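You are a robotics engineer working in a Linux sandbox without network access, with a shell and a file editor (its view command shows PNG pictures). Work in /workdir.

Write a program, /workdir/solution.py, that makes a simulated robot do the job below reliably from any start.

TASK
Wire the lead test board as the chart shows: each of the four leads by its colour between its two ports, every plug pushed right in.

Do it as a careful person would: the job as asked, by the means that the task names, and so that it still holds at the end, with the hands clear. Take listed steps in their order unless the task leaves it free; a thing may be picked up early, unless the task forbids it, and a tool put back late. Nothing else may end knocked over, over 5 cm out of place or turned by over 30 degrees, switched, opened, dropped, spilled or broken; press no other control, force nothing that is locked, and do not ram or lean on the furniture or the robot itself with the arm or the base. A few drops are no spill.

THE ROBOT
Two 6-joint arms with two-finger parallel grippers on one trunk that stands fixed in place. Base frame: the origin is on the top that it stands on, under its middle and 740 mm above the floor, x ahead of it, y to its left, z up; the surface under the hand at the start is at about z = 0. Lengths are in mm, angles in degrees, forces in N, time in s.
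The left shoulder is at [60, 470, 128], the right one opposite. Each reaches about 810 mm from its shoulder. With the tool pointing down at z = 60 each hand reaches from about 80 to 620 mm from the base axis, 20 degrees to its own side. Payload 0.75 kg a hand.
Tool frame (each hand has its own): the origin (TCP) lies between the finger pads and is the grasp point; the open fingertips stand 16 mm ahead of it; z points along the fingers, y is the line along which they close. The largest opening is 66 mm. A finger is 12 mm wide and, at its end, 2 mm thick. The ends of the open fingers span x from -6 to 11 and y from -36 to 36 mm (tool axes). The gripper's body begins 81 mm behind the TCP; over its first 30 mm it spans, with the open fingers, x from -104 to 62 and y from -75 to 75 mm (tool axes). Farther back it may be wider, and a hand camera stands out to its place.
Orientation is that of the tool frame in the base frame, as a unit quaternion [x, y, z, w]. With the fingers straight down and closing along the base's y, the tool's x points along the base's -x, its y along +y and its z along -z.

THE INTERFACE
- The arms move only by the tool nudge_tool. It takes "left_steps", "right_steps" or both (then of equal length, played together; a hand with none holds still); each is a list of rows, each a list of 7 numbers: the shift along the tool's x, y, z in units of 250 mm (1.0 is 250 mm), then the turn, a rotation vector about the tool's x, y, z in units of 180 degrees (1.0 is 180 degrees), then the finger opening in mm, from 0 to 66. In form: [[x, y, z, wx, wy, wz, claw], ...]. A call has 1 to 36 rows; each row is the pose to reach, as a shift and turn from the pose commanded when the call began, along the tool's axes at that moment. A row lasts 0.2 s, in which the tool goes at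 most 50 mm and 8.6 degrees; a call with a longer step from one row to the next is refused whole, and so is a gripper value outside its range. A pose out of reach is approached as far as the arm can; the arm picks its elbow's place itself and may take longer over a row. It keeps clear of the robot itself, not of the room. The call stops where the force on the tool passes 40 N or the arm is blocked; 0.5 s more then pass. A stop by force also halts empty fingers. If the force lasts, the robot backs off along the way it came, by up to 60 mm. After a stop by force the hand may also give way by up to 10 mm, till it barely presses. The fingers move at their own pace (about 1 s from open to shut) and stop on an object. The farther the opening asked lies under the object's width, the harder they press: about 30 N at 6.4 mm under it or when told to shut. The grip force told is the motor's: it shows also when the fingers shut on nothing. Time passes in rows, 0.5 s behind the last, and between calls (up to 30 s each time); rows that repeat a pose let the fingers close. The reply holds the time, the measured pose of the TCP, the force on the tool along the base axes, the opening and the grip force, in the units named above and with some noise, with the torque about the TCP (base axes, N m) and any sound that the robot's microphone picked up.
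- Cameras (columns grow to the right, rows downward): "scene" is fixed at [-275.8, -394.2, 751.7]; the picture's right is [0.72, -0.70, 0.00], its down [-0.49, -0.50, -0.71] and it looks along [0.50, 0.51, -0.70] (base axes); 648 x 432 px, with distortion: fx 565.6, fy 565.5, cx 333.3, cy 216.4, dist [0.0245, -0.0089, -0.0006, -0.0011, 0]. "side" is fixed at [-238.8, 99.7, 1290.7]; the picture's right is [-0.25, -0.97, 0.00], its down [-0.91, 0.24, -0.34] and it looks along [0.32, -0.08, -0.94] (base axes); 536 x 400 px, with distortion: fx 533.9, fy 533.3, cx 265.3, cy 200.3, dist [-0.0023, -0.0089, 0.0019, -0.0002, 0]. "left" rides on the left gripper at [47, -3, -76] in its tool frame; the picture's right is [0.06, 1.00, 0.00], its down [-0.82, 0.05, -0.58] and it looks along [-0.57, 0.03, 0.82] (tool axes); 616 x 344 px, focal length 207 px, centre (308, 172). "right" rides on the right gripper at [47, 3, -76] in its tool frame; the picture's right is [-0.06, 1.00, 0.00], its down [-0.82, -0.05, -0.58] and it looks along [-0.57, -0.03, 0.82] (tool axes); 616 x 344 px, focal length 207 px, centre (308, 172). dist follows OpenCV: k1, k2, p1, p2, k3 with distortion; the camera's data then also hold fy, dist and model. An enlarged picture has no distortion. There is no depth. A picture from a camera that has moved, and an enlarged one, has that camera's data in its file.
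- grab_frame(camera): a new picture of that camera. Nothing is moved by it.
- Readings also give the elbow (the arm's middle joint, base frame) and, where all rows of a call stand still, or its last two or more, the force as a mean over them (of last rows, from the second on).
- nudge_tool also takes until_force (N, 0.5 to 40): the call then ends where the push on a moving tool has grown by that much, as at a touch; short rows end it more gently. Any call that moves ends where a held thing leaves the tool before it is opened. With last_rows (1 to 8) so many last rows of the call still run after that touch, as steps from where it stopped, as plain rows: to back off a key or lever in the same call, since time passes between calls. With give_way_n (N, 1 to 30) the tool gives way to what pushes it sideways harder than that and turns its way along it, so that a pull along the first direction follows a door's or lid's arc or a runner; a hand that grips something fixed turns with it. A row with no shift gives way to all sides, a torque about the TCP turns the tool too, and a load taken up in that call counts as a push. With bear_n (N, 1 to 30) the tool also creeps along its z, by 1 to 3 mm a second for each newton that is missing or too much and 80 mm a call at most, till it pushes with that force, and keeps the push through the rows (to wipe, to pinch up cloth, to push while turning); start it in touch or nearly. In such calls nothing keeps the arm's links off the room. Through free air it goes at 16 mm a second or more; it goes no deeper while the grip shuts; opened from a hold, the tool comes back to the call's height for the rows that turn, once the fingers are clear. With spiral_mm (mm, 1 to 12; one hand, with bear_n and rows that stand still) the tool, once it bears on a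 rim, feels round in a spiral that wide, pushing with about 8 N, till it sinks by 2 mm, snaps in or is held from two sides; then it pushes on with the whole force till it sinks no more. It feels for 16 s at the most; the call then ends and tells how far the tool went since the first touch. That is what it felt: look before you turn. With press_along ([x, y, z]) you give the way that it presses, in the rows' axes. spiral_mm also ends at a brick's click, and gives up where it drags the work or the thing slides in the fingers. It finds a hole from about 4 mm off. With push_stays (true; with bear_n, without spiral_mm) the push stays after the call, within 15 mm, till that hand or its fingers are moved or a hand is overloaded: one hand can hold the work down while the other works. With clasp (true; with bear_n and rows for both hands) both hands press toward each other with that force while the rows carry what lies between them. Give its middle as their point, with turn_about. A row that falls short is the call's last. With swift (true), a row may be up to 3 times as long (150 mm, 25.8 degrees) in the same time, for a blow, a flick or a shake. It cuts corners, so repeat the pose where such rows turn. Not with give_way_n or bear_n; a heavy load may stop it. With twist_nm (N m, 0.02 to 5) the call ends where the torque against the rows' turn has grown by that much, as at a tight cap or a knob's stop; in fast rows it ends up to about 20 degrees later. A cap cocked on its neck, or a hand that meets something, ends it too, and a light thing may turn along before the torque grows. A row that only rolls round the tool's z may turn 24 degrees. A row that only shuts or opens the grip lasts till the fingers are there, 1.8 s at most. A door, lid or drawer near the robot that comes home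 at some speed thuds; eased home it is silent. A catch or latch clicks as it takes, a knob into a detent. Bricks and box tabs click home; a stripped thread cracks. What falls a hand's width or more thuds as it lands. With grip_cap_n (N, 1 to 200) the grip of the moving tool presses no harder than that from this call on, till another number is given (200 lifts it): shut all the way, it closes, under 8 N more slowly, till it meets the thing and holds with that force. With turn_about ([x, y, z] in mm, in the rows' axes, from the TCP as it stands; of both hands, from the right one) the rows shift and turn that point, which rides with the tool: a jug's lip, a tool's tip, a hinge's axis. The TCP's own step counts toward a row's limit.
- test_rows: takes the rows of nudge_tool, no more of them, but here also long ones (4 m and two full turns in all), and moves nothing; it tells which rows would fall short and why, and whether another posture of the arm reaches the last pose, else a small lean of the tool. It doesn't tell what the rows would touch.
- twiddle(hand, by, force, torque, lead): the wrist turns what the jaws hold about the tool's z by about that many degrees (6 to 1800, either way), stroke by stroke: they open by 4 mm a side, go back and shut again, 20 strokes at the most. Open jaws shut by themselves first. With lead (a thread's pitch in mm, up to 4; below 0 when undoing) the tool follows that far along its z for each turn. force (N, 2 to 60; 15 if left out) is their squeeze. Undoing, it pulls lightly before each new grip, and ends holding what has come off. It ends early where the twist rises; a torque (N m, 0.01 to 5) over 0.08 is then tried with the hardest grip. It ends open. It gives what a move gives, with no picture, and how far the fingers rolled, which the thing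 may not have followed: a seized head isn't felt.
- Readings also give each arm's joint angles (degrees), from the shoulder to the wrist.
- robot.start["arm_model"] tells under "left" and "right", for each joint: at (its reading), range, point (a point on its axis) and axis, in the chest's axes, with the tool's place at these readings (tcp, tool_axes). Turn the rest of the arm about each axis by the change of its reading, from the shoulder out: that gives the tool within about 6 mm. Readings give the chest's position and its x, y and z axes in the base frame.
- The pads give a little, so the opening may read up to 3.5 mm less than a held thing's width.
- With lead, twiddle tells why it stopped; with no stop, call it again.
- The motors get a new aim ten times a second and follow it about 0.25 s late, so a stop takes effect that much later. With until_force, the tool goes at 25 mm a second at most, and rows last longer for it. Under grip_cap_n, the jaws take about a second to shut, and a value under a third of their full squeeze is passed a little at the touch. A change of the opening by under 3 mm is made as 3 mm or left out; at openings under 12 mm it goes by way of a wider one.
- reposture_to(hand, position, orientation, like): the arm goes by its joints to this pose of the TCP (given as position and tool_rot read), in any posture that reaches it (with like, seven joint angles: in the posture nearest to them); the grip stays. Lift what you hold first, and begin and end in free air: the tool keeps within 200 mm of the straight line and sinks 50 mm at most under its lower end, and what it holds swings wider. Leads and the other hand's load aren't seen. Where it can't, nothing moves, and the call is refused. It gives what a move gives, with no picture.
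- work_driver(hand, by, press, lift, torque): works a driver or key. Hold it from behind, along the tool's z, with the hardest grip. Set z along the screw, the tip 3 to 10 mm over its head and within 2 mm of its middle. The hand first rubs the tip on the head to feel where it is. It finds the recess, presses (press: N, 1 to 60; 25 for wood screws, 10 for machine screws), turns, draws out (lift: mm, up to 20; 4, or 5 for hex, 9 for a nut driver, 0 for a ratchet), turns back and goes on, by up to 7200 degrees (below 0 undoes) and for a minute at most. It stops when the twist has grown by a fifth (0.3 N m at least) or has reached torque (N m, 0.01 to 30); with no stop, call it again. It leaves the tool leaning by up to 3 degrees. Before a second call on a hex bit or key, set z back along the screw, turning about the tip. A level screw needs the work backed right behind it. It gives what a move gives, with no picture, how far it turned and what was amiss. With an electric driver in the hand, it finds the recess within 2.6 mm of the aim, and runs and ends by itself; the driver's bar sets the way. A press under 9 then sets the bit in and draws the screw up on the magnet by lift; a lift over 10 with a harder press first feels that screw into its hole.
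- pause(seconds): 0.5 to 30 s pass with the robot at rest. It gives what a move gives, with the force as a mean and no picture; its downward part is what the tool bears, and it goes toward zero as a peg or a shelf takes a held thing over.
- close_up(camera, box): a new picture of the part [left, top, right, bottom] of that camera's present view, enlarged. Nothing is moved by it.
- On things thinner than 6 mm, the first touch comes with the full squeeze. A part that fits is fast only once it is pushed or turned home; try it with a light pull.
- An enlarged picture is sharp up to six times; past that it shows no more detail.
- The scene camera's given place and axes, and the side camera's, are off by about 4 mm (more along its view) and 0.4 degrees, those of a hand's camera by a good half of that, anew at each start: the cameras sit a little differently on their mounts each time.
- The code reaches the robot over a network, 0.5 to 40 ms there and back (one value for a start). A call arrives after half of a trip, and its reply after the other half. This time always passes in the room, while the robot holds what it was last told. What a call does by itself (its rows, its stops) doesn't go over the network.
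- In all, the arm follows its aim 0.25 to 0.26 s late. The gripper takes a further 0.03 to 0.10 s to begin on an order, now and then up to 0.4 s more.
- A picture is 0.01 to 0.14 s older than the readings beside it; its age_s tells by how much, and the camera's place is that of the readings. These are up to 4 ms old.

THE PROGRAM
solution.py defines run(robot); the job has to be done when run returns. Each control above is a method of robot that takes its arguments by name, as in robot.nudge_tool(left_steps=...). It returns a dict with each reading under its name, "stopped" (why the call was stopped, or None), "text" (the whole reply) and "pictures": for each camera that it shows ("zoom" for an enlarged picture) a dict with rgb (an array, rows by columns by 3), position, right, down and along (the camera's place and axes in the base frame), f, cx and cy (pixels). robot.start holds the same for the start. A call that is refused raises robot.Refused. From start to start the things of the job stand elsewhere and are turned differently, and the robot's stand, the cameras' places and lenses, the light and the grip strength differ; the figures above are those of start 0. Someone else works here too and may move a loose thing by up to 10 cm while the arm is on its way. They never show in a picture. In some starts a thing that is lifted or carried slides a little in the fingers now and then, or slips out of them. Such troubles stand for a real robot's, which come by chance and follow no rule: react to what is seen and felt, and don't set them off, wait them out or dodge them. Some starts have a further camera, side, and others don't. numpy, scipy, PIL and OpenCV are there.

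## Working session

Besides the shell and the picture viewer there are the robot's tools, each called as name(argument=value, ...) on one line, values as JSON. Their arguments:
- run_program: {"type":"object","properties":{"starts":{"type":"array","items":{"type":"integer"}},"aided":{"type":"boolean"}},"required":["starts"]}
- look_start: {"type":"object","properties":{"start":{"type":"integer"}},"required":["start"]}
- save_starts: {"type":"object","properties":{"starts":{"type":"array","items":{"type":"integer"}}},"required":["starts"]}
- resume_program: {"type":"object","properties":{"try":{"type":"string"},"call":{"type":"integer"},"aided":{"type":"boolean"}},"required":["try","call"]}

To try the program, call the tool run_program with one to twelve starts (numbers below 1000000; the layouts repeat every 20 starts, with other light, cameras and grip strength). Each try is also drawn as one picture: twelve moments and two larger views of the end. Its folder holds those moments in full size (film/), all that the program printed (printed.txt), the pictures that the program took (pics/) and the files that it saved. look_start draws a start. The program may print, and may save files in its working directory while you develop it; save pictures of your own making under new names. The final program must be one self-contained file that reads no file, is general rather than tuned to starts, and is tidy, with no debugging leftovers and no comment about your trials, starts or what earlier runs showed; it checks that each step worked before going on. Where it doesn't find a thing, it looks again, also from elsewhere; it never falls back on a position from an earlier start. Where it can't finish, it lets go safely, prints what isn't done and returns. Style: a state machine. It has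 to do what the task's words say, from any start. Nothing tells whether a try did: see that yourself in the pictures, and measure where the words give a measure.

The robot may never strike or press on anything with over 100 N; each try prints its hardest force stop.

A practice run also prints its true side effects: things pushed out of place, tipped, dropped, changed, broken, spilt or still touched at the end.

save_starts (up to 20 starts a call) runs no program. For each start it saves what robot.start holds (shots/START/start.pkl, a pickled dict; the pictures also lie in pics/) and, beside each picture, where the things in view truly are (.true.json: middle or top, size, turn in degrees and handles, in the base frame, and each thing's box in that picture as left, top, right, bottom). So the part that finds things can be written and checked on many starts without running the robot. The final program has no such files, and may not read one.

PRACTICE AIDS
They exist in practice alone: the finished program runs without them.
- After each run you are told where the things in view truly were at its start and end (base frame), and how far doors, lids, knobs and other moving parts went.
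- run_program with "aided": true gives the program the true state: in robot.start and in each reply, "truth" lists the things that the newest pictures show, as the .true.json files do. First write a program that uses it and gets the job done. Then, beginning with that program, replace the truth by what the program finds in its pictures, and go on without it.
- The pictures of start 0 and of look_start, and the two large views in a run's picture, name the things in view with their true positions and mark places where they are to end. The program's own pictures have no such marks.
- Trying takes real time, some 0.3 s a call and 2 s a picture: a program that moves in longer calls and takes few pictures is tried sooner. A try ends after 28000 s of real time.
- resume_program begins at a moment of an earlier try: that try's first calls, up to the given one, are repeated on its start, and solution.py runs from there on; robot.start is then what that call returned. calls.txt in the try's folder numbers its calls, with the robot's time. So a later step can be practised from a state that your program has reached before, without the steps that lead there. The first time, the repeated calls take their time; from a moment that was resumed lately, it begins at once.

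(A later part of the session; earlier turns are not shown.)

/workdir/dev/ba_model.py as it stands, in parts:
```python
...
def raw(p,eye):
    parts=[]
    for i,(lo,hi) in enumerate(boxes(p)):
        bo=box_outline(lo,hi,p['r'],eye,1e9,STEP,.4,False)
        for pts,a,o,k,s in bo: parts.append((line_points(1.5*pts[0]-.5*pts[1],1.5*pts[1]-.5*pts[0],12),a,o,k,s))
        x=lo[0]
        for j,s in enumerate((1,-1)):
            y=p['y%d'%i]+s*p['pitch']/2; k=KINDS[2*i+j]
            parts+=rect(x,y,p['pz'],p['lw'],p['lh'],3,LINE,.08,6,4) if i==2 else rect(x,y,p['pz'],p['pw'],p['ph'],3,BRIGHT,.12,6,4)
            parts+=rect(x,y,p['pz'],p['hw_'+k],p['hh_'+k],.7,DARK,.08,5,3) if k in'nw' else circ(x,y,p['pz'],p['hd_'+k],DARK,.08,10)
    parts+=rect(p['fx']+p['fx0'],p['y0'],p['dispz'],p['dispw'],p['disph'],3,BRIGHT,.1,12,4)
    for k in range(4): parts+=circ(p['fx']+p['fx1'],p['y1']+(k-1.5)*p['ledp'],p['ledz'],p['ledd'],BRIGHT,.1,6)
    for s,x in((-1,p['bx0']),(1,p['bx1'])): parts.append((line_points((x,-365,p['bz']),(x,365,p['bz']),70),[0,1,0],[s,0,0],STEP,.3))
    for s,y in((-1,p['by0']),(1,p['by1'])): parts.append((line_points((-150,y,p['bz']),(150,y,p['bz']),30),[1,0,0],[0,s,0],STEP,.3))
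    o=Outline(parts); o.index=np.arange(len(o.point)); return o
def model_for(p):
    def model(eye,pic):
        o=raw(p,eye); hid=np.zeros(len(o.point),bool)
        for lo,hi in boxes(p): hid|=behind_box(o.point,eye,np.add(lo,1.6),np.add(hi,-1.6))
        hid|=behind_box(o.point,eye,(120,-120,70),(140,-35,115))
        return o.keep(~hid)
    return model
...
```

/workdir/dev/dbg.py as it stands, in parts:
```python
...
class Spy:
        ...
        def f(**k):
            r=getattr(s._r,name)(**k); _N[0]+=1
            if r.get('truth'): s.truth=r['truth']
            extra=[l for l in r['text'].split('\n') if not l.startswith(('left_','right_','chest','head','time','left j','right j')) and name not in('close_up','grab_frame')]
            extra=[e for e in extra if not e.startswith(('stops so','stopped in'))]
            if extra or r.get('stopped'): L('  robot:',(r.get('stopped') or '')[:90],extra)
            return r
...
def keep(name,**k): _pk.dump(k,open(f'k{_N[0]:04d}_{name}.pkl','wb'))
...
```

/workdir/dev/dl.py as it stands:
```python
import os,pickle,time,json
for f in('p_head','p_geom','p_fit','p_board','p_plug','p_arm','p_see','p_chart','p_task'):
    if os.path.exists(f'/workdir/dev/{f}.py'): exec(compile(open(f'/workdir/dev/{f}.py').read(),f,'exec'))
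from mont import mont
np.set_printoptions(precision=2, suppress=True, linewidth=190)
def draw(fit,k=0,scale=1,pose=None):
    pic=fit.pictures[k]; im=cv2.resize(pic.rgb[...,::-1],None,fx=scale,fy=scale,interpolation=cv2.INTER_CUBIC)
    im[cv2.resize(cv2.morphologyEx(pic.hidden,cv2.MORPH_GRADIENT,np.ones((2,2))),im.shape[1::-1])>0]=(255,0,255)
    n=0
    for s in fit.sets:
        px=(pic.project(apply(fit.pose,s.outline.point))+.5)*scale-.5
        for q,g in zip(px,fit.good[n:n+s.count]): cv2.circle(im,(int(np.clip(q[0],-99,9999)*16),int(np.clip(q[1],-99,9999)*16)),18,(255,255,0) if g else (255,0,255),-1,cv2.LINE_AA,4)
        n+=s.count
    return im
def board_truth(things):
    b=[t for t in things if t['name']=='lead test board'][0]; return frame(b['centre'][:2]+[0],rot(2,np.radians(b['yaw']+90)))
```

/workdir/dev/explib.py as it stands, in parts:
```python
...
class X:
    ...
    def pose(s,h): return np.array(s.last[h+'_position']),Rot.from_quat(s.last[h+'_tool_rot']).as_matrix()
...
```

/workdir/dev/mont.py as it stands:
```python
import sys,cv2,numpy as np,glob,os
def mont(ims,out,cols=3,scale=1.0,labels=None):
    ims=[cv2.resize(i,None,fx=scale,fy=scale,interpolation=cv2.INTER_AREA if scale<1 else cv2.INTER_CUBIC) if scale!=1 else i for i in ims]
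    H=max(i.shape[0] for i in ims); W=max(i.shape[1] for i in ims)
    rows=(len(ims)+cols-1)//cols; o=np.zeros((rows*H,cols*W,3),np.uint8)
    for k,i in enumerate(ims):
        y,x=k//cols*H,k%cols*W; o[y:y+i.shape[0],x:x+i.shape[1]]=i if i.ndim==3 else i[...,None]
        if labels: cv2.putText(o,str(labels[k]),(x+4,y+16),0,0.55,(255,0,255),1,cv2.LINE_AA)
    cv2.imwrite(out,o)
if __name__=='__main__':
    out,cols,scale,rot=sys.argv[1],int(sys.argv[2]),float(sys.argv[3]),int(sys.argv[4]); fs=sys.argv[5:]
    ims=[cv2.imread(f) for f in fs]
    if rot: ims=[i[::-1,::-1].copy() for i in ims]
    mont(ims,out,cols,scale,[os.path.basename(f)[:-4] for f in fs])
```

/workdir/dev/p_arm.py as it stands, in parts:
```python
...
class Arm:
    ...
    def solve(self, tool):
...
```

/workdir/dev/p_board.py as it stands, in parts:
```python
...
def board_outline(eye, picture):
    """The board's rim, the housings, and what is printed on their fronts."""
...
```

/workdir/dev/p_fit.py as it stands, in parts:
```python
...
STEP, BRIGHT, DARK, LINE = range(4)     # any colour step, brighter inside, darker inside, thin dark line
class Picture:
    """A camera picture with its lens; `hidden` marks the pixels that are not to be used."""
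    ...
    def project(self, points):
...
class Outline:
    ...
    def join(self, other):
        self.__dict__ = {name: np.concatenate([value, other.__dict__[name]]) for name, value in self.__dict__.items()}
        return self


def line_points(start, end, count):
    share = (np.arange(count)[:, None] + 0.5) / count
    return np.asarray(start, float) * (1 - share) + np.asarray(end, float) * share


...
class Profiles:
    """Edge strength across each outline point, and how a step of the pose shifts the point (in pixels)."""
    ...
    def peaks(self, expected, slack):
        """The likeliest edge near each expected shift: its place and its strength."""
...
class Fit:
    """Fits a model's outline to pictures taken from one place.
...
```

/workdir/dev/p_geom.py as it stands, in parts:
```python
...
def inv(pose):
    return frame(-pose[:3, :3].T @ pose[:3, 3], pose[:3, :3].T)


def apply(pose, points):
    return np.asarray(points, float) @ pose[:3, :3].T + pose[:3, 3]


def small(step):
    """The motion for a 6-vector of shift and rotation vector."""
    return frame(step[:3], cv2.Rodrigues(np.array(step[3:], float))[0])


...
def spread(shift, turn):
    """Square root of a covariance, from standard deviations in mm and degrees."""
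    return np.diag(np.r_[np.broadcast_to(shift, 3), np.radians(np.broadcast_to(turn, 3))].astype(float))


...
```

```bash
cd /workdir/dev; cat > dk2.py <<'E'
exec(open('dl.py').read())
import ba_model as BM
V,p=pickle.load(open('V2.pkl','rb'))
o,p=pickle.load(open('V3.pkl','rb'))
out=[]
for i,(v,w) in enumerate(zip(V,o)):
    if v['run']!='004_start19': continue
    out.append(dict(i=i,h=v['h'],T=w['T'],pics=[dict(rgb=q.rgb,f=q.focal[0],cx=q.centre[0]+.5,cy=q.centre[1]+.5,right=q.pose[:3,0],down=q.pose[:3,1],along=q.pose[:3,2],position=q.pose[:3,3],hidden=q.hidden) for q in v['pics']]))
pickle.dump(out,open('V4.pkl','wb'))
E
python dk2.py; rm V.pkl V2.pkl; cat > dk3.py <<'E'
exec(open('dl.py').read())
V=pickle.load(open('V4.pkl','rb'))
ims=[]
for i in (12,14,23,26,27,24):
    v=V[i]; print(i,len(v['pics']))
    for d in v['pics'][:2]:
        p=Picture(d); im=p.rgb[...,::-1].copy(); T=v['T']; o=board_outline(inv(T)[:3,3],p)
        for q in p.project(apply(T,o.point)): cv2.circle(im,(int(np.clip(q[0],-99,9999)*16),int(np.clip(q[1],-99,9999)*16)),14,(255,255,0),-1,cv2.LINE_AA,4)
        ims.append(im[::-1,::-1].copy())
mont(ims[:8],'../v/a.png',2,1.3)
E
python dk3.py
```

```text
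12 2
14 2
23 2
26 2
27 2
24 2
```

View /workdir/v/a.png

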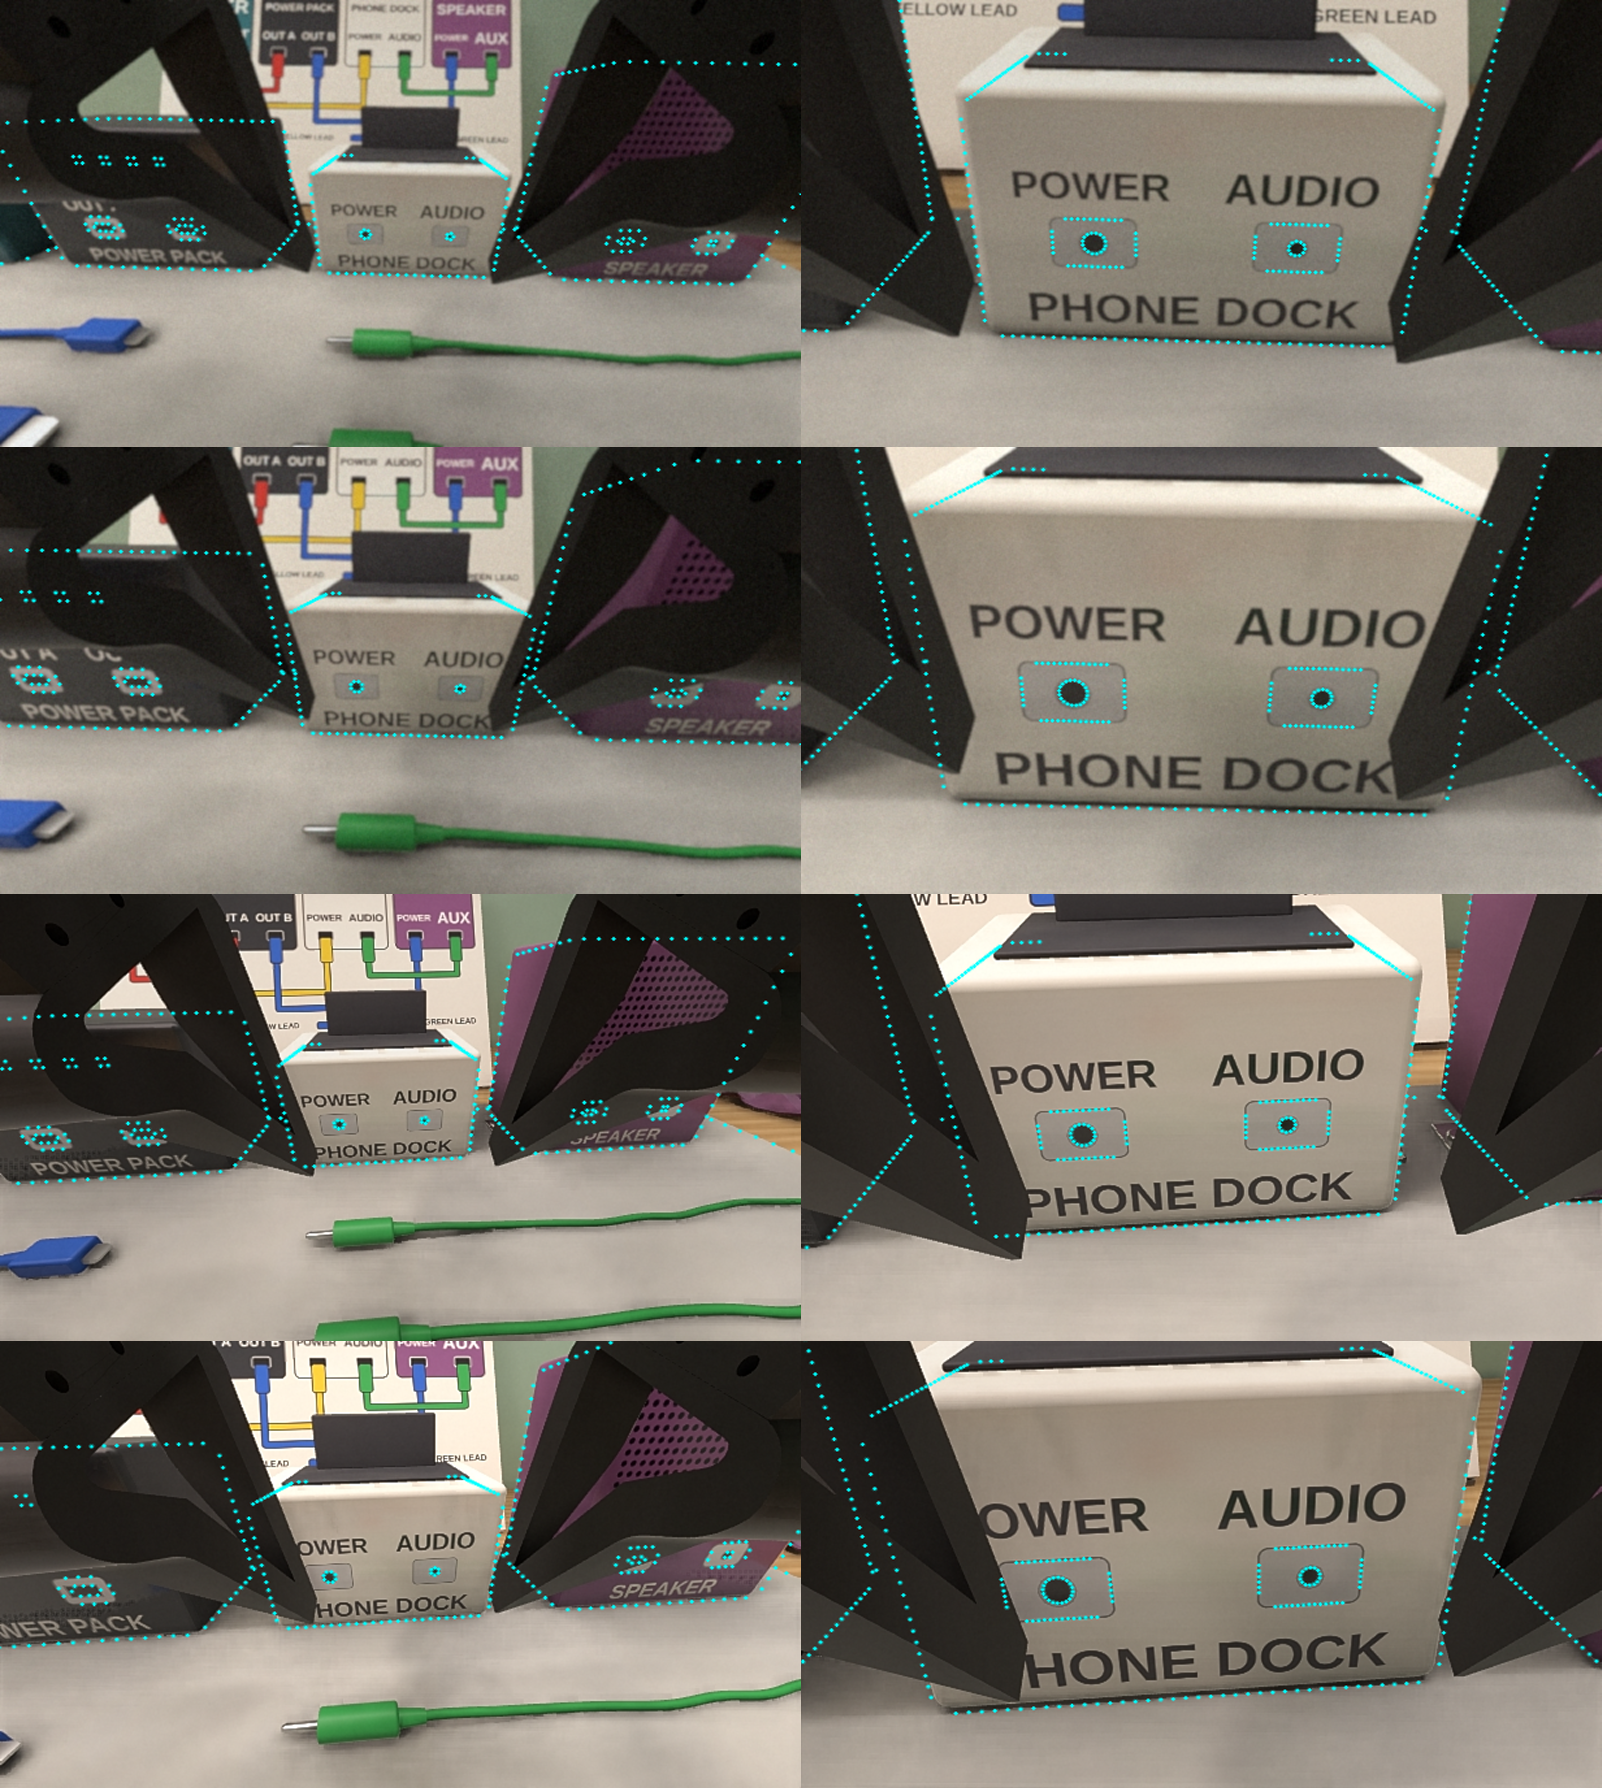

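```bash
cd /workdir/runs/013_start19; cut -c1-230 log.txt | grep -v '^\[[0-9]*\]      holder' | sed -n '1,200p' | grep -n -E 'trial|near|push|relax|hold|robot|after' | head -90
```

```text
13:[37] hold margin 28.57 [-49.95 -60.26  78.74   0.37  46.57  -2.26]
15:[41] hold 3 [ 0.68 -1.26 -1.52] [0.06 0.2  0.05] [-2.2  0.  19.9] [ 0.8 -0.5  4.6]
16:[42] hold 11.00 [ 0.67 -1.2  -1.39] [ 0.32 -0.04 -0.  ] [-6.   6.2 22.7] [ 0.8 -0.5  4.6]
17:[43] hold 22 [ 0.74 -1.14 -1.42] [ 0.32 -0.04 -0.  ] [-4.5  3.2 33.3] [ 0.8 -0.5  4.6]
18:[44] hold rest [ 0.73 -1.04 -1.41] [0.27 0.11 0.01] [-4.3  4.7 35.5]
20:[46] --- trial green PHONE DOCK AUDIO 0
21:[52] near x -15.09 y 0.84 z -0.55 | ztouch -1.34 xin -15.84 | [-0.05  0.02 -0.14] model [-1.44  0.03  0.05] 30 0.88 F [-5.5 -9.9 -0.9] slip [-0.29  0.18  0.  ]
22:[54] push1 x -12.15 y -1.03 z -0.56 | ztouch 0.78 xin -12.96 | [ 0.02 -0.12  0.02] model [ 1.51 -0.24  0.07] 28 0.93 F [ 2.9  7.  -0.5] slip [-0.26  0.19 -0.11]
23:[56] push3 x -10.77 y -2.62 z 0.67 | ztouch 3.02 xin -9.83 | [-0.3   0.05 -0.02] model [ 4.27 -2.91  0.53] 35 0.92 F [-7.7 -9.5 -1.5] slip [-0.29  0.25 -0.19]
24:[58] push5 x -8.57 y -1.20 z -1.50 | ztouch 2.44 xin -10.62 | [-0.08  0.06 -0.11] model [ 4.9  -0.39 -0.77] 31 0.97 F [-9.7 -7.7 -0.6] slip [-0.29  0.23 -0.16]
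25:[60] push7.5 x -8.44 y -0.97 z -1.70 | ztouch 2.36 xin -10.67 | [-0.21  0.31  0.21] model [ 5.05 -0.32 -1.01] 30 1.00 F [-14.3  -6.8  -7.5] slip [-0.29  0.17 -0.03]
26:[62] push10 x -8.16 y -0.87 z -1.97 | ztouch 2.32 xin -10.46 | [ 0.06  1.13 -0.42] model [ 5.37 -0.2  -1.19] 30 0.91 F [-11.1   1.3  -0.7] slip [-0.29 -0.19  0.8 ]
27:[64] push12.5 x -4.36 y -0.53 z -1.80 | ztouch 5.03 xin -5.91 | [0.03 2.87 0.35] model [10.68 -0.5  -1.97] 33 0.97 F [-3.6 11.9 -5.3] slip [-0.39 -1.33  3.89]
28:[66] push15 x -4.56 y -0.34 z -0.12 | ztouch 6.07 xin -5.15 | [ 0.04 -1.1   0.35] model [10.71 -0.25 -0.34] 34 1.00 F [-12.1   8.3  -3.3] slip [-1.44 -0.89  2.2 ]
29:[68] push17.5 x -4.25 y -0.34 z -0.26 | ztouch 6.41 xin -4.76 | [-0.34 -0.38  0.8 ] model [11.24 -0.23 -0.49] 34 1.00 F [-26.3 -11.5  -2.7] slip [-1.61 -0.76  1.8 ]
30:[70] push20 x -3.77 y -0.50 z -0.96 | ztouch 6.16 xin -4.72 | [-0.32  1.22  0.47] model [11.8  -0.46 -1.1 ] 34 1.00 F [-31.7 -13.   -1.5] slip [-1.21 -1.08  2.92]
31:[72] push22.5 x -2.78 y -0.56 z -1.64 | ztouch 6.07 xin -4.54 | [ 0.11  1.74 -0.44] model [12.72 -0.53 -1.79] 34 0.97 F [-19.1  10.   -5. ] slip [-2.21 -1.58  4.28]
32:[74] push25 x 6.20 y -0.49 z 5.57 | ztouch 17.90 xin 13.14 | [ 0.09 -5.5  -0.53] model [22.88 -1.3   4.7 ] 32 1.00 F [-14.8  10.1  -5.4] slip [-1.95 -0.44 -0.27]
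33:[76] relax x 6.29 y 1.04 z 3.30 | ztouch 18.29 xin 10.66 | [ 0.22 -0.3   2.16] model [23.13  0.51  2.07] 32 1.00 F [-2.9 -7.5 -1.2] slip [-2.87 -0.56  0.19]
47:[104] hold margin 13.54 [ 58.76 -50.37  68.19  -5.63  31.54   5.93]
49:[108] hold 3 [ 1.47 -0.43 -1.57] [ 0.24  0.22 -0.  ] [-2.  -1.2 15.8] [2.1 1.3 3.8]
50:[109] hold 11.00 [ 1.57 -0.42 -1.45] [-0.06  0.14  0.21] [-4.3 -5.  21.8] [2.1 1.3 3.8]
51:[110] hold 22 [ 1.59 -0.51 -1.33] [-0.06  0.14  0.21] [ 3.4  3.7 36.9] [2.1 1.3 3.8]
52:[111] hold rest [ 1.59 -0.51 -1.33] [-0.06  0.14  0.21] [ 3.3  3.3 36.5]
54:[113] --- trial blue METER IN 0
55:[119] near x -7.33 y 0.33 z -0.33 | ztouch -1.60 xin -7.58 | [ 1.47  0.91 -0.28] model [-1.35  0.19 -0.38] 37 1.00 F [-5.   5.2 -1.3] slip [-0.7  -0.62  0.92]
56:[121] push1 x -7.22 y 0.48 z -0.61 | ztouch -1.74 xin -7.88 | [ 0.31 -0.04  0.03] model [-1.06  0.2  -0.62] 37 1.00 F [ 6.2 -6.2 -0.6] slip [-0.72 -0.55  0.78]
57:[123] push3 x -6.48 y 0.54 z -0.47 | ztouch -0.92 xin -6.99 | [ 0.08 -0.02  0.12] model [-0.37  0.27 -0.54] 29 0.81 F [-1.5  0.8 -8. ] slip [-0.73 -0.55  0.8 ]
58:[125] push5 x -5.80 y 0.44 z -0.61 | ztouch -0.43 xin -6.47 | [-0.04 -0.06 -0.34] model [ 0.31  0.07 -0.71] 28 1.00 F [-10.6   5.3  -1.4] slip [-0.76 -0.52  0.75]
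59:[127] push7.5 x -4.72 y 0.22 z -0.57 | ztouch 0.63 xin -5.29 | [-0.06  0.34 -0.08] model [ 1.43  0.23 -0.56] 29 1.00 F [-13.3   3.6  -1.9] slip [-0.75 -0.53  0.81]
60:[129] push10 x -3.71 y -0.34 z -0.24 | ztouch 1.90 xin -3.95 | [-0.31  0.08  0.23] model [ 2.6  -0.22 -0.27] 32 1.00 F [-13.1   4.4  -4.9] slip [-0.96 -0.55  0.88]
61:[131] push12.5 x -3.02 y -0.56 z -0.28 | ztouch 2.48 xin -3.33 | [-0.13 -0.   -0.18] model [ 2.93 -0.62 -0.44] 32 1.00 F [-21.    6.1  -0.7] slip [-0.97 -0.56  0.93]
62:[133] push15 x -1.44 y -0.60 z -0.18 | ztouch 4.05 xin -1.63 | [0.09 0.   0.09] model [ 4.89 -0.65 -0.16] 33 1.00 F [-24.4   6.3  -1.8] slip [-0.91 -0.48  0.91]
63:[134]   robot:  ['heard: snap']
64:[135] push17.5 x 0.09 y -0.54 z -0.02 | ztouch 5.62 xin 0.04 | [-0.53 -0.28 -0.2 ] model [ 6.54 -0.44  0.04] 25 1.00 F [-23.2   2.9  -4.4] slip [-1.36 -0.68  0.95]
65:[137] relax x 0.25 y -0.50 z 0.20 | ztouch 5.92 xin 0.41 | [ 0.26 -0.49 -0.39] model [ 6.82 -0.25  0.16] 25 1.00 F [-0.6  3.2 -2.5] slip [-1.13 -0.54  0.88]
79:[165] hold margin 34.51 [ 35.91 -79.24  95.75  -0.28  52.51  -4.98]
81:[169] hold 3 [-0.57 -0.07  0.64] [ 0.06  0.09 -0.05] [ 0.2 -2.  16.4] [1.  0.7 4.9]
82:[170] hold 11.00 [-0.61 -0.01  0.55] [ 0.03 -0.18 -0.08] [11.1  6.4 12.3] [1.  0.7 4.9]
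83:[171] hold 22 [-0.57  0.01  0.65] [ 0.09 -0.18  0.28] [ 6.5  2.2 20.8] [1.  0.7 4.9]
84:[172] hold rest [-0.44 -0.03  0.71] [ 0.08 -0.06  0.43] [ 5.3  2.  20. ]
86:[174] --- trial yellow PHONE DOCK POWER 0
87:[180] near x -9.85 y -0.84 z -0.18 | ztouch -0.08 xin -10.20 | [-0.27 -0.29 -0.27] model [ 0.36 -0.   -0.16] 30 0.81 F [-5.6 16.1 -1.6] slip [ 0.02  0.1  -0.26]
88:[182] push1 x -7.06 y 1.84 z 0.18 | ztouch 2.15 xin -6.85 | [ 0.34 -0.24  0.29] model [3.28 1.68 0.13] 29 0.94 F [-6.8 15.6 -1.5] slip [ 0.04  0.1  -0.32]
89:[184] push3 x -3.67 y 0.40 z 0.68 | ztouch 4.95 xin -2.70 | [ 0.02 -0.2   0.17] model [7.08 0.38 0.69] 28 0.93 F [-6.   5.2  1.3] slip [-0.01  0.16 -0.41]
90:[186] push5 x -3.61 y 0.25 z 0.57 | ztouch 4.91 xin -2.78 | [ 0.54 -0.01 -0.09] model [7.25 0.21 0.64] 26 0.84 F [-13.4  17.8  -0.8] slip [-0.    0.17 -0.47]
91:[188] push7.5 x -3.69 y -0.21 z 0.02 | ztouch 4.31 xin -3.66 | [ 0.18 -0.   -0.08] model [ 7.05 -0.19  0.08] 29 0.81 F [ -2.  -20.1   0.6] slip [-0.03  0.2  -0.45]
92:[190] push10 x -3.75 y -0.23 z 0.13 | ztouch 4.37 xin -3.58 | [ 0.2  -0.05 -0.21] model [ 7.03 -0.26  0.21] 29 0.81 F [-9.4 -6.9 -4.7] slip [-0.05  0.22 -0.5 ]
93:[192] push12.5 x -3.84 y -0.20 z 0.23 | ztouch 4.43 xin -3.46 | [ 0.09  0.16 -0.18] model [ 7.11 -0.18  0.37] 30 0.83 F [-18.2  12.   -6.8] slip [-0.15  0.1  -0.3 ]
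94:[194] push15 x -3.71 y -0.29 z 0.20 | ztouch 4.51 xin -3.17 | [ 0.11  0.93 -0.27] model [ 7.24 -0.32  0.38] 30 0.77 F [-21.8   7.2  -3. ] slip [-0.23 -0.25  0.48]
95:[196] push17.5 x -3.59 y -0.19 z 0.17 | ztouch 4.49 xin -3.28 | [0.02 0.22 0.27] model [ 7.14 -0.18  0.27] 31 0.79 F [-17.3  -2.6  -5. ] slip [-0.41 -0.15  0.24]
96:[198] push20 x -3.73 y -0.24 z 0.29 | ztouch 4.49 xin -3.24 | [-0.05  0.18 -0.  ] model [ 7.13 -0.25  0.41] 31 0.79 F [-17.1 -17.2  -0.7] slip [-0.41 -0.24  0.42]
97:[200] push22.5 x -3.52 y -0.33 z 0.23 | ztouch 4.60 xin -2.74 | [ 0.01  1.73 -0.03] model [ 7.38 -0.36  0.31] 31 0.91 F [-29.    8.3  -3. ] slip [-0.7  -1.02  2.08]
98:[202] push25 x -3.42 y -0.53 z 0.53 | ztouch 4.70 xin -2.07 | [0.46 1.88 0.18] model [ 7.46 -0.53  0.54] 31 0.89 F [-21.4 -13.4  -1.4] slip [-1.48 -1.87  4.41]
99:[204] relax x -4.44 y 2.68 z -1.32 | ztouch 1.97 xin -6.62 | [ 0.74  0.14 -0.35] model [ 5.83  2.05 -1.89] 32 0.80 F [  7.2 -17.9  -1.1] slip [-1.51 -1.84  4.46]
113:[232] hold margin 24.25 [ 51.86 -58.11  80.17   0.18  42.25  -4.63]
115:[236] hold 3 [-2.33  0.13 -6.71] [-0.02 -0.53 -0.06] [-1.4 -2.5 20.7] [0.5 1.5 4.6]
116:[237] hold 11.00 [-2.36  0.1  -6.7 ] [ 0.01 -0.61 -0.16] [-10.6 -12.9  21.4] [0.5 1.5 4.6]
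117:[238] hold 22 [-2.25  0.03 -6.54] [-0.12 -0.58 -0.03] [ -8.8 -11.2  36.5] [0.5 1.5 4.6]
118:[239]   robot: stopped (right hand): the force on the tool passed its limit at 40 N (the readings are fro ['stopped (right hand): the force on the tool passed its limit at 40 N (the readings are from after the stop); the commanded
119:[239] hold rest [-2.64  0.13 -6.79] [ 0.01 -0.61 -0.16] [0.7 0.  0.1]
121:[241] --- trial yellow POWER PACK OUT A 0
122:[247] near x -10.53 y -0.15 z -0.39 | ztouch -1.46 xin -11.01 | [ 0.25  0.31 -0.02] model [-1.34 -0.04 -0.45] 48 0.86 F [-4.9  6.2  1.6] slip [-0.14  0.13  0.1 ]
123:[249] push1 x -9.71 y -0.05 z -1.16 | ztouch -1.65 xin -11.31 | [0.07 0.25 0.07] model [-0.83 -0.04 -0.98] 46 0.82 F [ 4.5 -9.  -1.5] slip [-0.12  0.11  0.08]
124:[251] push3 x -6.94 y 0.56 z -0.80 | ztouch 0.62 xin -7.93 | [ 0.03  0.74 -0.12] model [ 1.07  0.51 -0.58] 41 0.95 F [-0.6 -1.4 -3.5] slip [-0.21 -0.14  0.94]
125:[253] push5 x -5.18 y 0.60 z -1.09 | ztouch 1.49 xin -6.74 | [-0.03  0.21  0.  ] model [ 2.9   0.59 -0.67] 42 0.95 F [-0.4 -6.   1. ] slip [-0.2  -0.13  1.01]
126:[255] push7.5 x -4.19 y 0.98 z -1.14 | ztouch 2.10 xin -5.88 | [ 0.08 -0.01 -0.33] model [ 4.05  0.62 -0.58] 42 0.91 F [-13.    7.7  -1. ] slip [-0.18 -0.12  0.88]
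127:[257] push10 x -2.72 y 0.63 z -0.88 | ztouch 3.31 xin -4.12 | [ 0.07 -0.34  0.02] model [ 5.49  0.06 -0.68] 44 0.94 F [-16.8  10.3  -2.1] slip [-0.2  -0.04  0.78]
128:[259] push12.5 x -2.05 y 0.62 z -0.83 | ztouch 3.85 xin -3.34 | [ 0.22 -0.25 -0.45] model [ 5.97  0.13 -0.41] 43 0.91 F [-16.8   2.2  -3.2] slip [-0.16 -0.02  0.55]
129:[260]   robot:  ['heard: snap']
130:[261] push15 x 2.04 y 0.61 z -0.69 | ztouch 6.76 xin 1.04 | [-0.06  0.12 -0.15] model [10.37  0.61 -0.43] 27 0.90 F [-16.3   5.5  -3.1] slip [-0.38  0.05  0.9 ]
131:[263] relax x 2.47 y 0.76 z -1.00 | ztouch 6.73 xin 0.99 | [-0.06  0.01  0.08] model [10.57  0.7  -0.52] 29 1.00 F [ 3.7 -0.8 -5.8] slip [-0.31 -0.    0.88]
```

```bash
cd /workdir/runs/013_start19; python ../../dev/mont.py ../../v/a.png 3 0.9 1 d0052_near.jpg d0058_push5.jpg d0066_push15.jpg d0074_push25.jpg d0076_relax.jpg d0080_after.jpg d0180_near.jpg d0186_push5.jpg d0194_push15.jpg d0202_push25.jpg d0204_relax.jpg d0208_after.jpg
```

```text
(no output)
```

View /workdir/v/a.png

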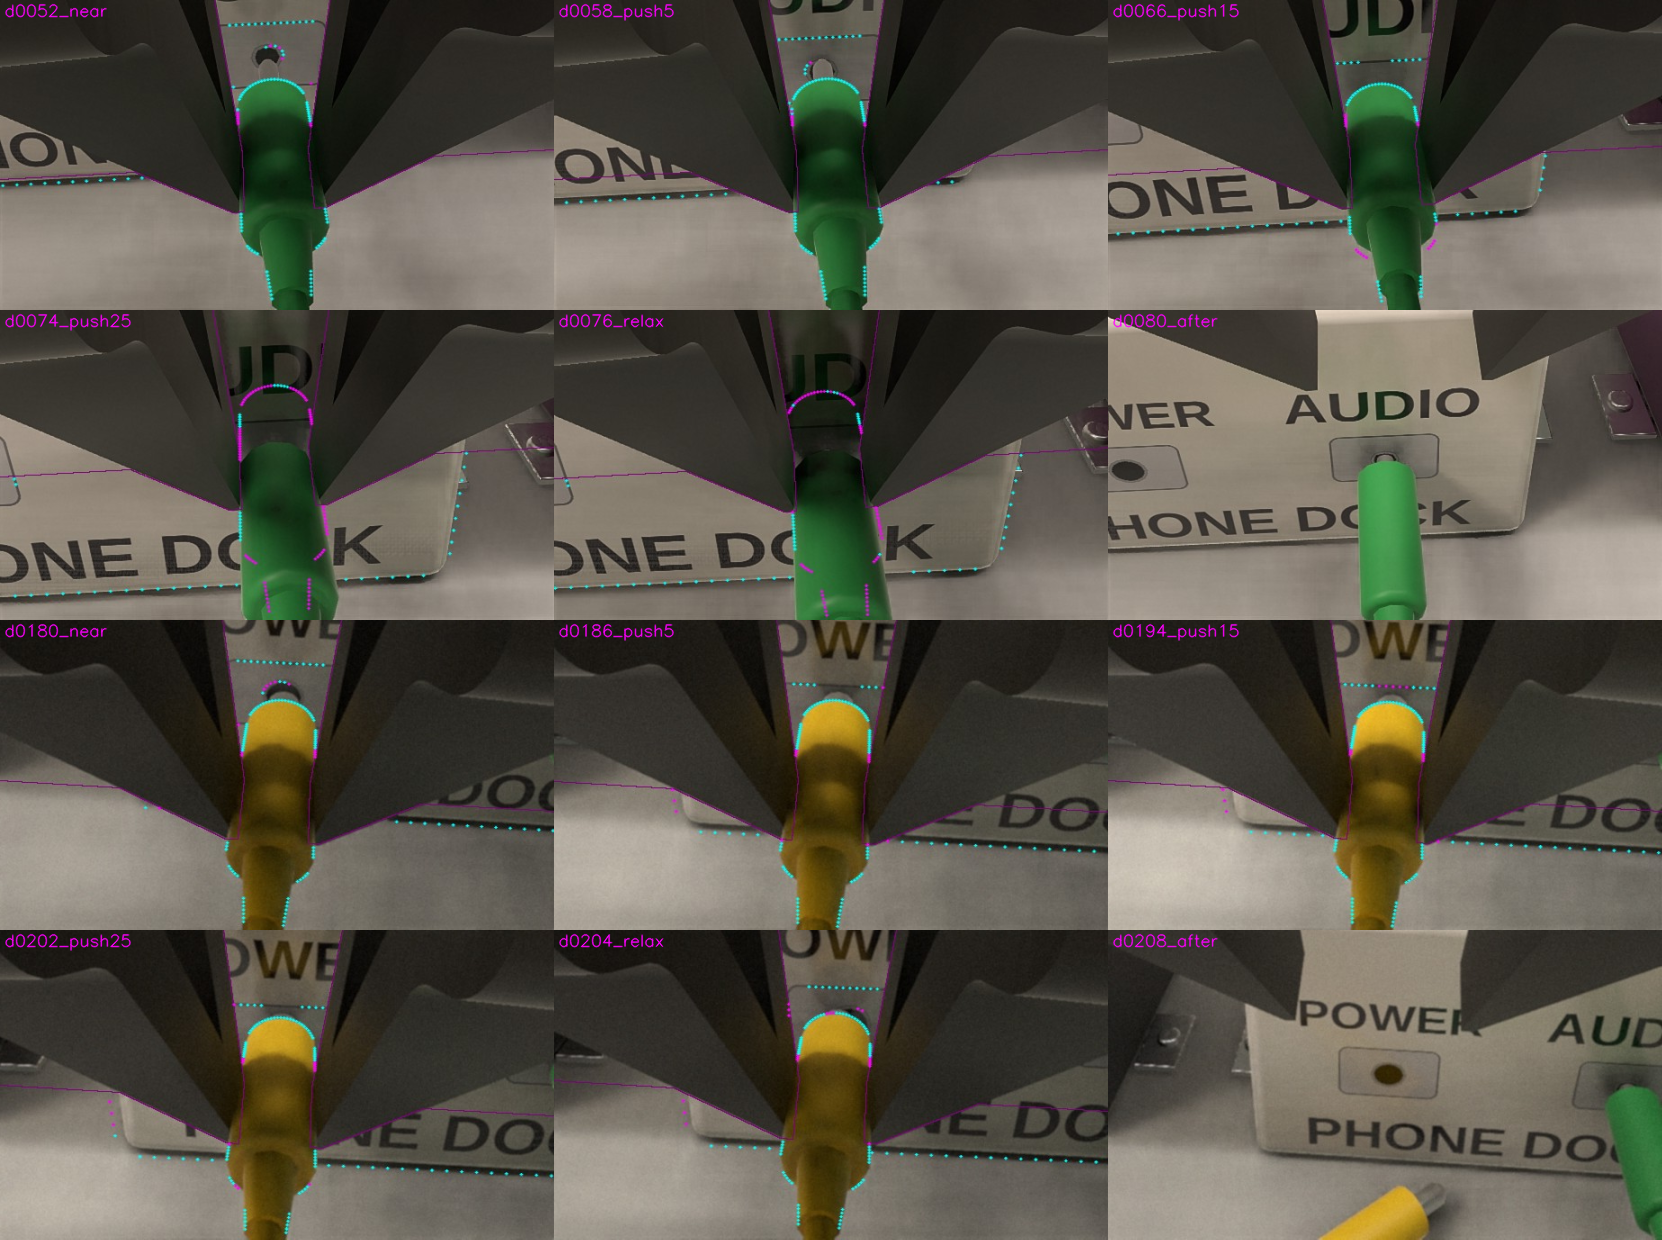

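```bash
cd /workdir/runs/013_start19; ls pics | grep -E '_(left|right)\.png' | tr '\n' ' '; python ../../dev/mont.py ../../v/a.png 2 1.3 1 pics/048_right.png pics/115_left.png pics/176_left.png pics/243_left.png
```

```text
000_left.png 000_right.png 003_left.png 006_left.png 008_left.png 011_left.png 015_right.png 018_right.png 020_right.png 023_right.png 027_right.png 032_right.png 046_left.png 054_right.png 057_right.png 099_left.png 101_right.png 104_left.png 109_left.png 123_right.png 131_left.png 134_left.png 168_left.png 170_right.png 173_left.png 178_left.png 192_right.png 198_left.png 202_left.png 241_left.png 243_right.png 246_left.png 251_left.png 264_right.png 271_left.png 274_left.png 304_left.png 307_right.png [ WARN:0@0.008] global loadsave.cpp:275 findDecoder imread_('pics/048_right.png'): can't open/read file: check file path/integrity
[ WARN:0@0.008] global loadsave.cpp:275 findDecoder imread_('pics/115_left.png'): can't open/read file: check file path/integrity
[ WARN:0@0.008] global loadsave.cpp:275 findDecoder imread_('pics/176_left.png'): can't open/read file: check file path/integrity
[ WARN:0@0.008] global loadsave.cpp:275 findDecoder imread_('pics/243_left.png'): can't open/read file: check file path/integrity
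Traceback (most recent call last):
  File "/workdir/runs/013_start19/../../dev/mont.py", line 13, in <module>
    if rot: ims=[i[::-1,::-1].copy() for i in ims]
                 ~^^^^^^^^^^^
TypeError: 'NoneType' object is not subscriptable
```

```bash
cd /workdir/runs/013_start19; python ../../dev/mont.py ../../v/a.png 2 1.4 1 pics/057_right.png pics/134_left.png pics/202_left.png pics/274_left.png
```

```text
(no output)
```

View /workdir/v/a.png

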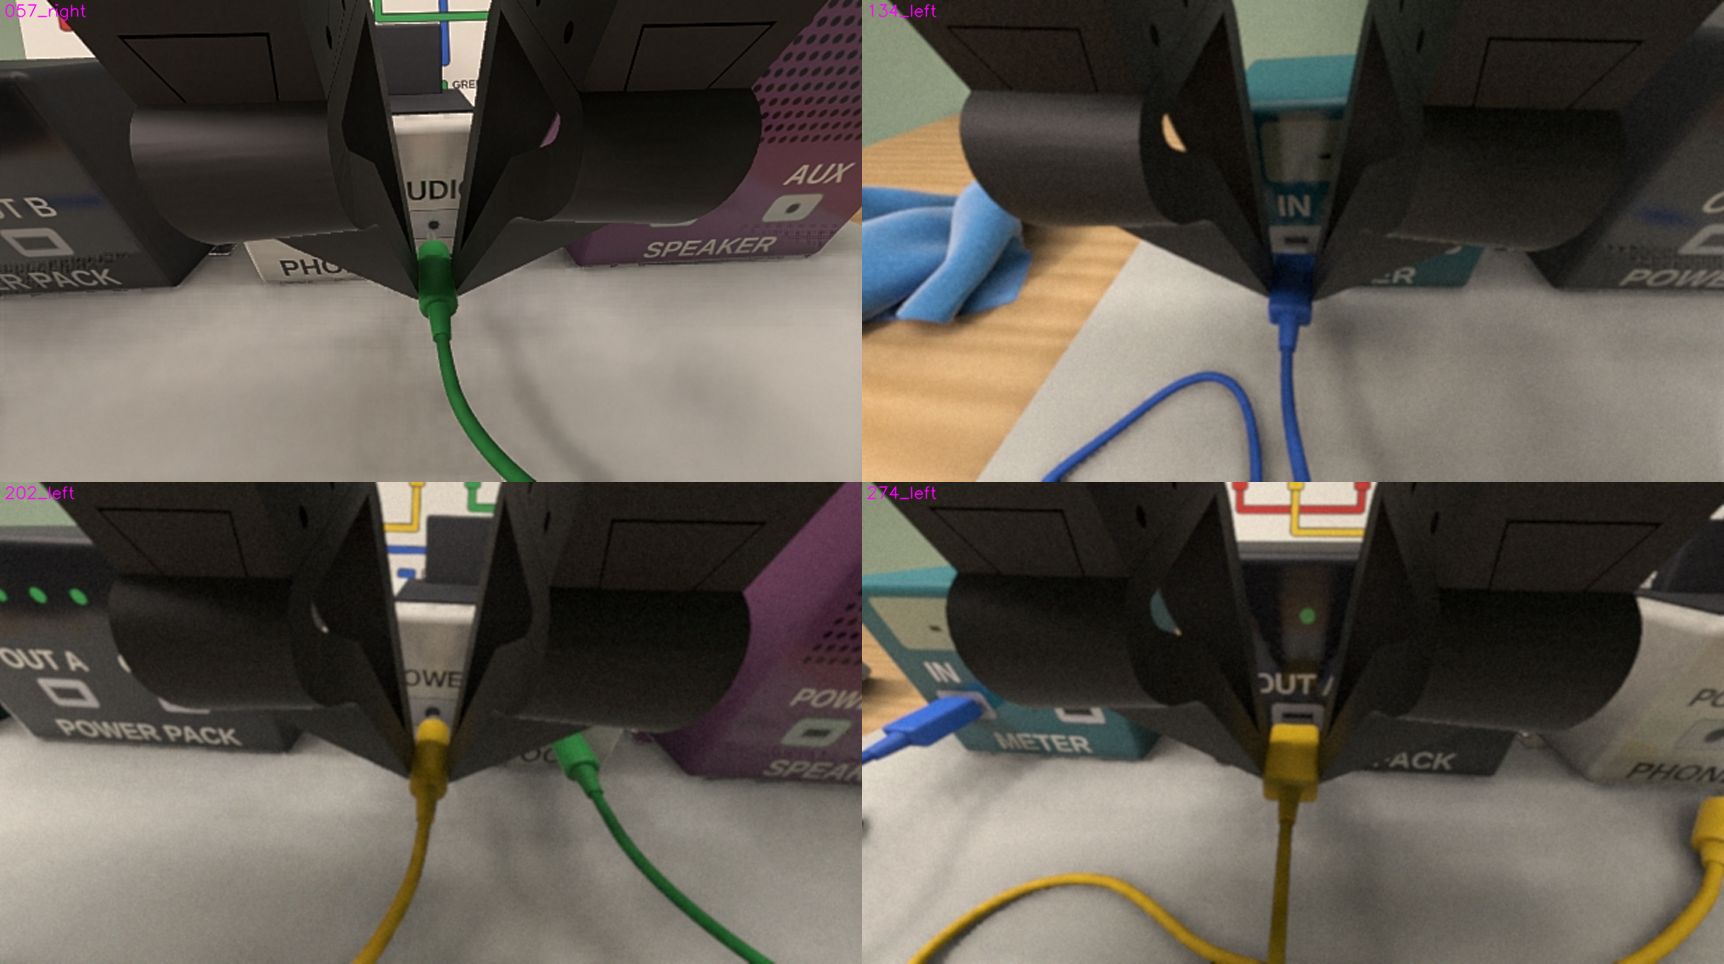

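```bash
cd /workdir/dev; sed -i 's/behind_box(o.point,eye,np.add(lo,1.6),np.add(hi,-1.6))/sight_meets_box(o.point,eye,np.add(lo,1.6),np.add(hi,-1.6),1)/; s/behind_box(o.point,eye,(120,-120,70),(140,-35,115))/sight_meets_box(o.point,eye,(112,-120,70),(140,-40,122),1)/' ba_model.py
python - <<'E'
import re
s=open('ba_model.py').read()
s=s.replace("    for s,x in((-1,p['bx0'])","""    py=p['y2']; 
    parts.append((line_points((p['padx'],py-p['padw']/2+4,p['h2']),(p['padx'],py+p['padw']/2-4,p['h2']),14),[0,1,0],[-1,0,-.3],DARK,.15))
    for s,x in((-1,p['bx0'])""")
open('ba_model.py','w').write(s)
E
cat > ba4.py <<'E'
from ba_model import *; import pickle,time,sys; from mont import mont
np.set_printoptions(precision=2, suppress=True, linewidth=190)
V=pickle.load(open('V4.pkl','rb')); _,p=pickle.load(open('V3.pkl','rb'))
for v in V:
    P=[]
    for d in v['pics']: q=Picture(d); q.hidden=d['hidden']; P.append(q)
    v['pics']=P
p.update(h2=83,w2=121,padx=78,padw=98)
fixed={'bz','bx0','by1','by0','fx0'}
names=[k for k in p if k not in fixed]
for it,slack in enumerate([5,5,4,3,3,2,2,1.2,.8,.8]):
    H=np.eye(len(names))*1e-2; g=np.zeros(len(names)); keep=[]; rs=[]
    for v in V:
        pics=v['pics']
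        if it in(0,3,5): v['T']=Fit(pics,model_for(p),v['T'],spread(2,1)).pose
        T=v['T']; eye=inv(T)[:3,3]; A=[];Bm=[];r=[];w=[]
        o0=raw(p,eye); D=[]
        for k in names:
            q=dict(p); q[k]+=1e-3; o1=raw(q,eye); D.append((o1.point-o0.point)/1e-3 if len(o1.point)==len(o0.point) else 0*o0.point)
        D=np.stack(D,-1)
        for pic in pics:
            s=Profiles(pic,T,model_for(p)(eye,pic),spread(.0,0)+np.diag([0,0,0,1,1,0])*slack/3/pic.focal[0]*2,3,None)
            if not s.count: continue
            pl,stg=s.peaks(np.zeros(s.count),slack); tr=stg**2/(stg**2+.05**2)/(1+.5*(pl/(s.sigma+.6*slack))**2)**2
            A.append(s.jacobian); Bm.append(np.einsum('ni,nik->nk',s.jacobian[:,:3]@T[:3,:3],D[s.outline.index])); r.append(pl); w.append(tr/s.sigma**2); rs.append(pl[tr>.25])
        if not A: continue
        A,Bm,r,w=np.vstack(A),np.vstack(Bm),np.concatenate(r),np.concatenate(w)
        Haa=(A.T*w)@A+np.linalg.inv(spread(3,2)**2); Hab=(A.T*w)@Bm; ga=A.T@(w*r); Hi=np.linalg.inv(Haa)
        H+=(Bm.T*w)@Bm-Hab.T@Hi@Hab; g+=Bm.T@(w*r)-Hab.T@Hi@ga; keep.append((v,Hi,Hab,ga))
    d=np.linalg.solve(H,g)
    for k,x in zip(names,d): p[k]+=x
    for v,Hi,Hab,ga in keep: v['T']=small(Hi@(ga-Hab@d))@v['T']
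    rs=np.concatenate(rs); print(it,len(rs),rs.std())
sd=np.sqrt(np.diag(np.linalg.inv(H)))
print(' '.join(f'{k}={p[k]:.2f}({s:.2f})' for k,s in zip(names,sd)))
pickle.dump(([v['T'] for v in V],p),open('V5.pkl','wb'))
ims=[]
for i in (12,23,24,27,20,5):
    v=V[i]; f=Fit(v['pics'],model_for(p),v['T'],spread(.1,.1))
    q=v['pics'][1]; im=q.rgb[...,::-1].copy(); o=model_for(p)(inv(f.pose)[:3,3],q)
    for x in q.project(apply(f.pose,o.point)): cv2.circle(im,(int(np.clip(x[0],-99,9999)*16),int(np.clip(x[1],-99,9999)*16)),14,(255,255,0),-1,cv2.LINE_AA,4)
    ims.append(im[::-1,::-1].copy())
mont(ims,'../v/a.png',2,1.4)
E
python ba4.py
```

```text
0 11500 1.158111755546603
1 11630 1.0170544609560541
2 11672 0.8755593949544384
3 11722 0.7521422666934705
4 11717 0.7406832001067282
5 11711 0.6724117169762359
6 11724 0.6702818031836041
7 11544 0.5844332924854724
8 11384 0.5296514798016735
9 11382 0.5259285608564342
fx=69.45(0.13) pz=40.27(0.08) pitch=54.04(0.02) pw=22.63(0.02) ph=14.68(0.02) lw=22.41(0.02) lh=14.38(0.02) r=3.49(0.09) y0=245.69(0.10) y1=90.41(0.09) y2=-79.82(0.10) y3=-245.04(0.12) w0=98.53(0.09) w1=138.48(0.10) w2=119.56(0.09) w3=128.58(0.13) h0=93.11(0.09) h1=102.94(0.08) h2=83.64(0.08) h3=138.21(0.09) d0=68.85(0.24) d1=74.52(0.18) d2=73.67(0.38) d3=75.61(0.22) fx1=0.16(0.06) fx2=-0.02(0.08) fx3=0.06(0.10) bot=7.72(0.10) hw_w=13.14(0.02) hh_w=5.46(0.02) hw_n=9.53(0.03) hh_n=3.48(0.03) hd_b=6.21(0.03) hd_j=4.23(0.02) dispw=72.40(0.06) disph=20.39(0.03) dispz=77.32(0.08) ledz=83.82(0.07) ledp=15.98(0.01) ledd=5.27(0.02) bx1=154.19(0.22) padx=82.62(0.16) padw=98.00(10.00)
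```

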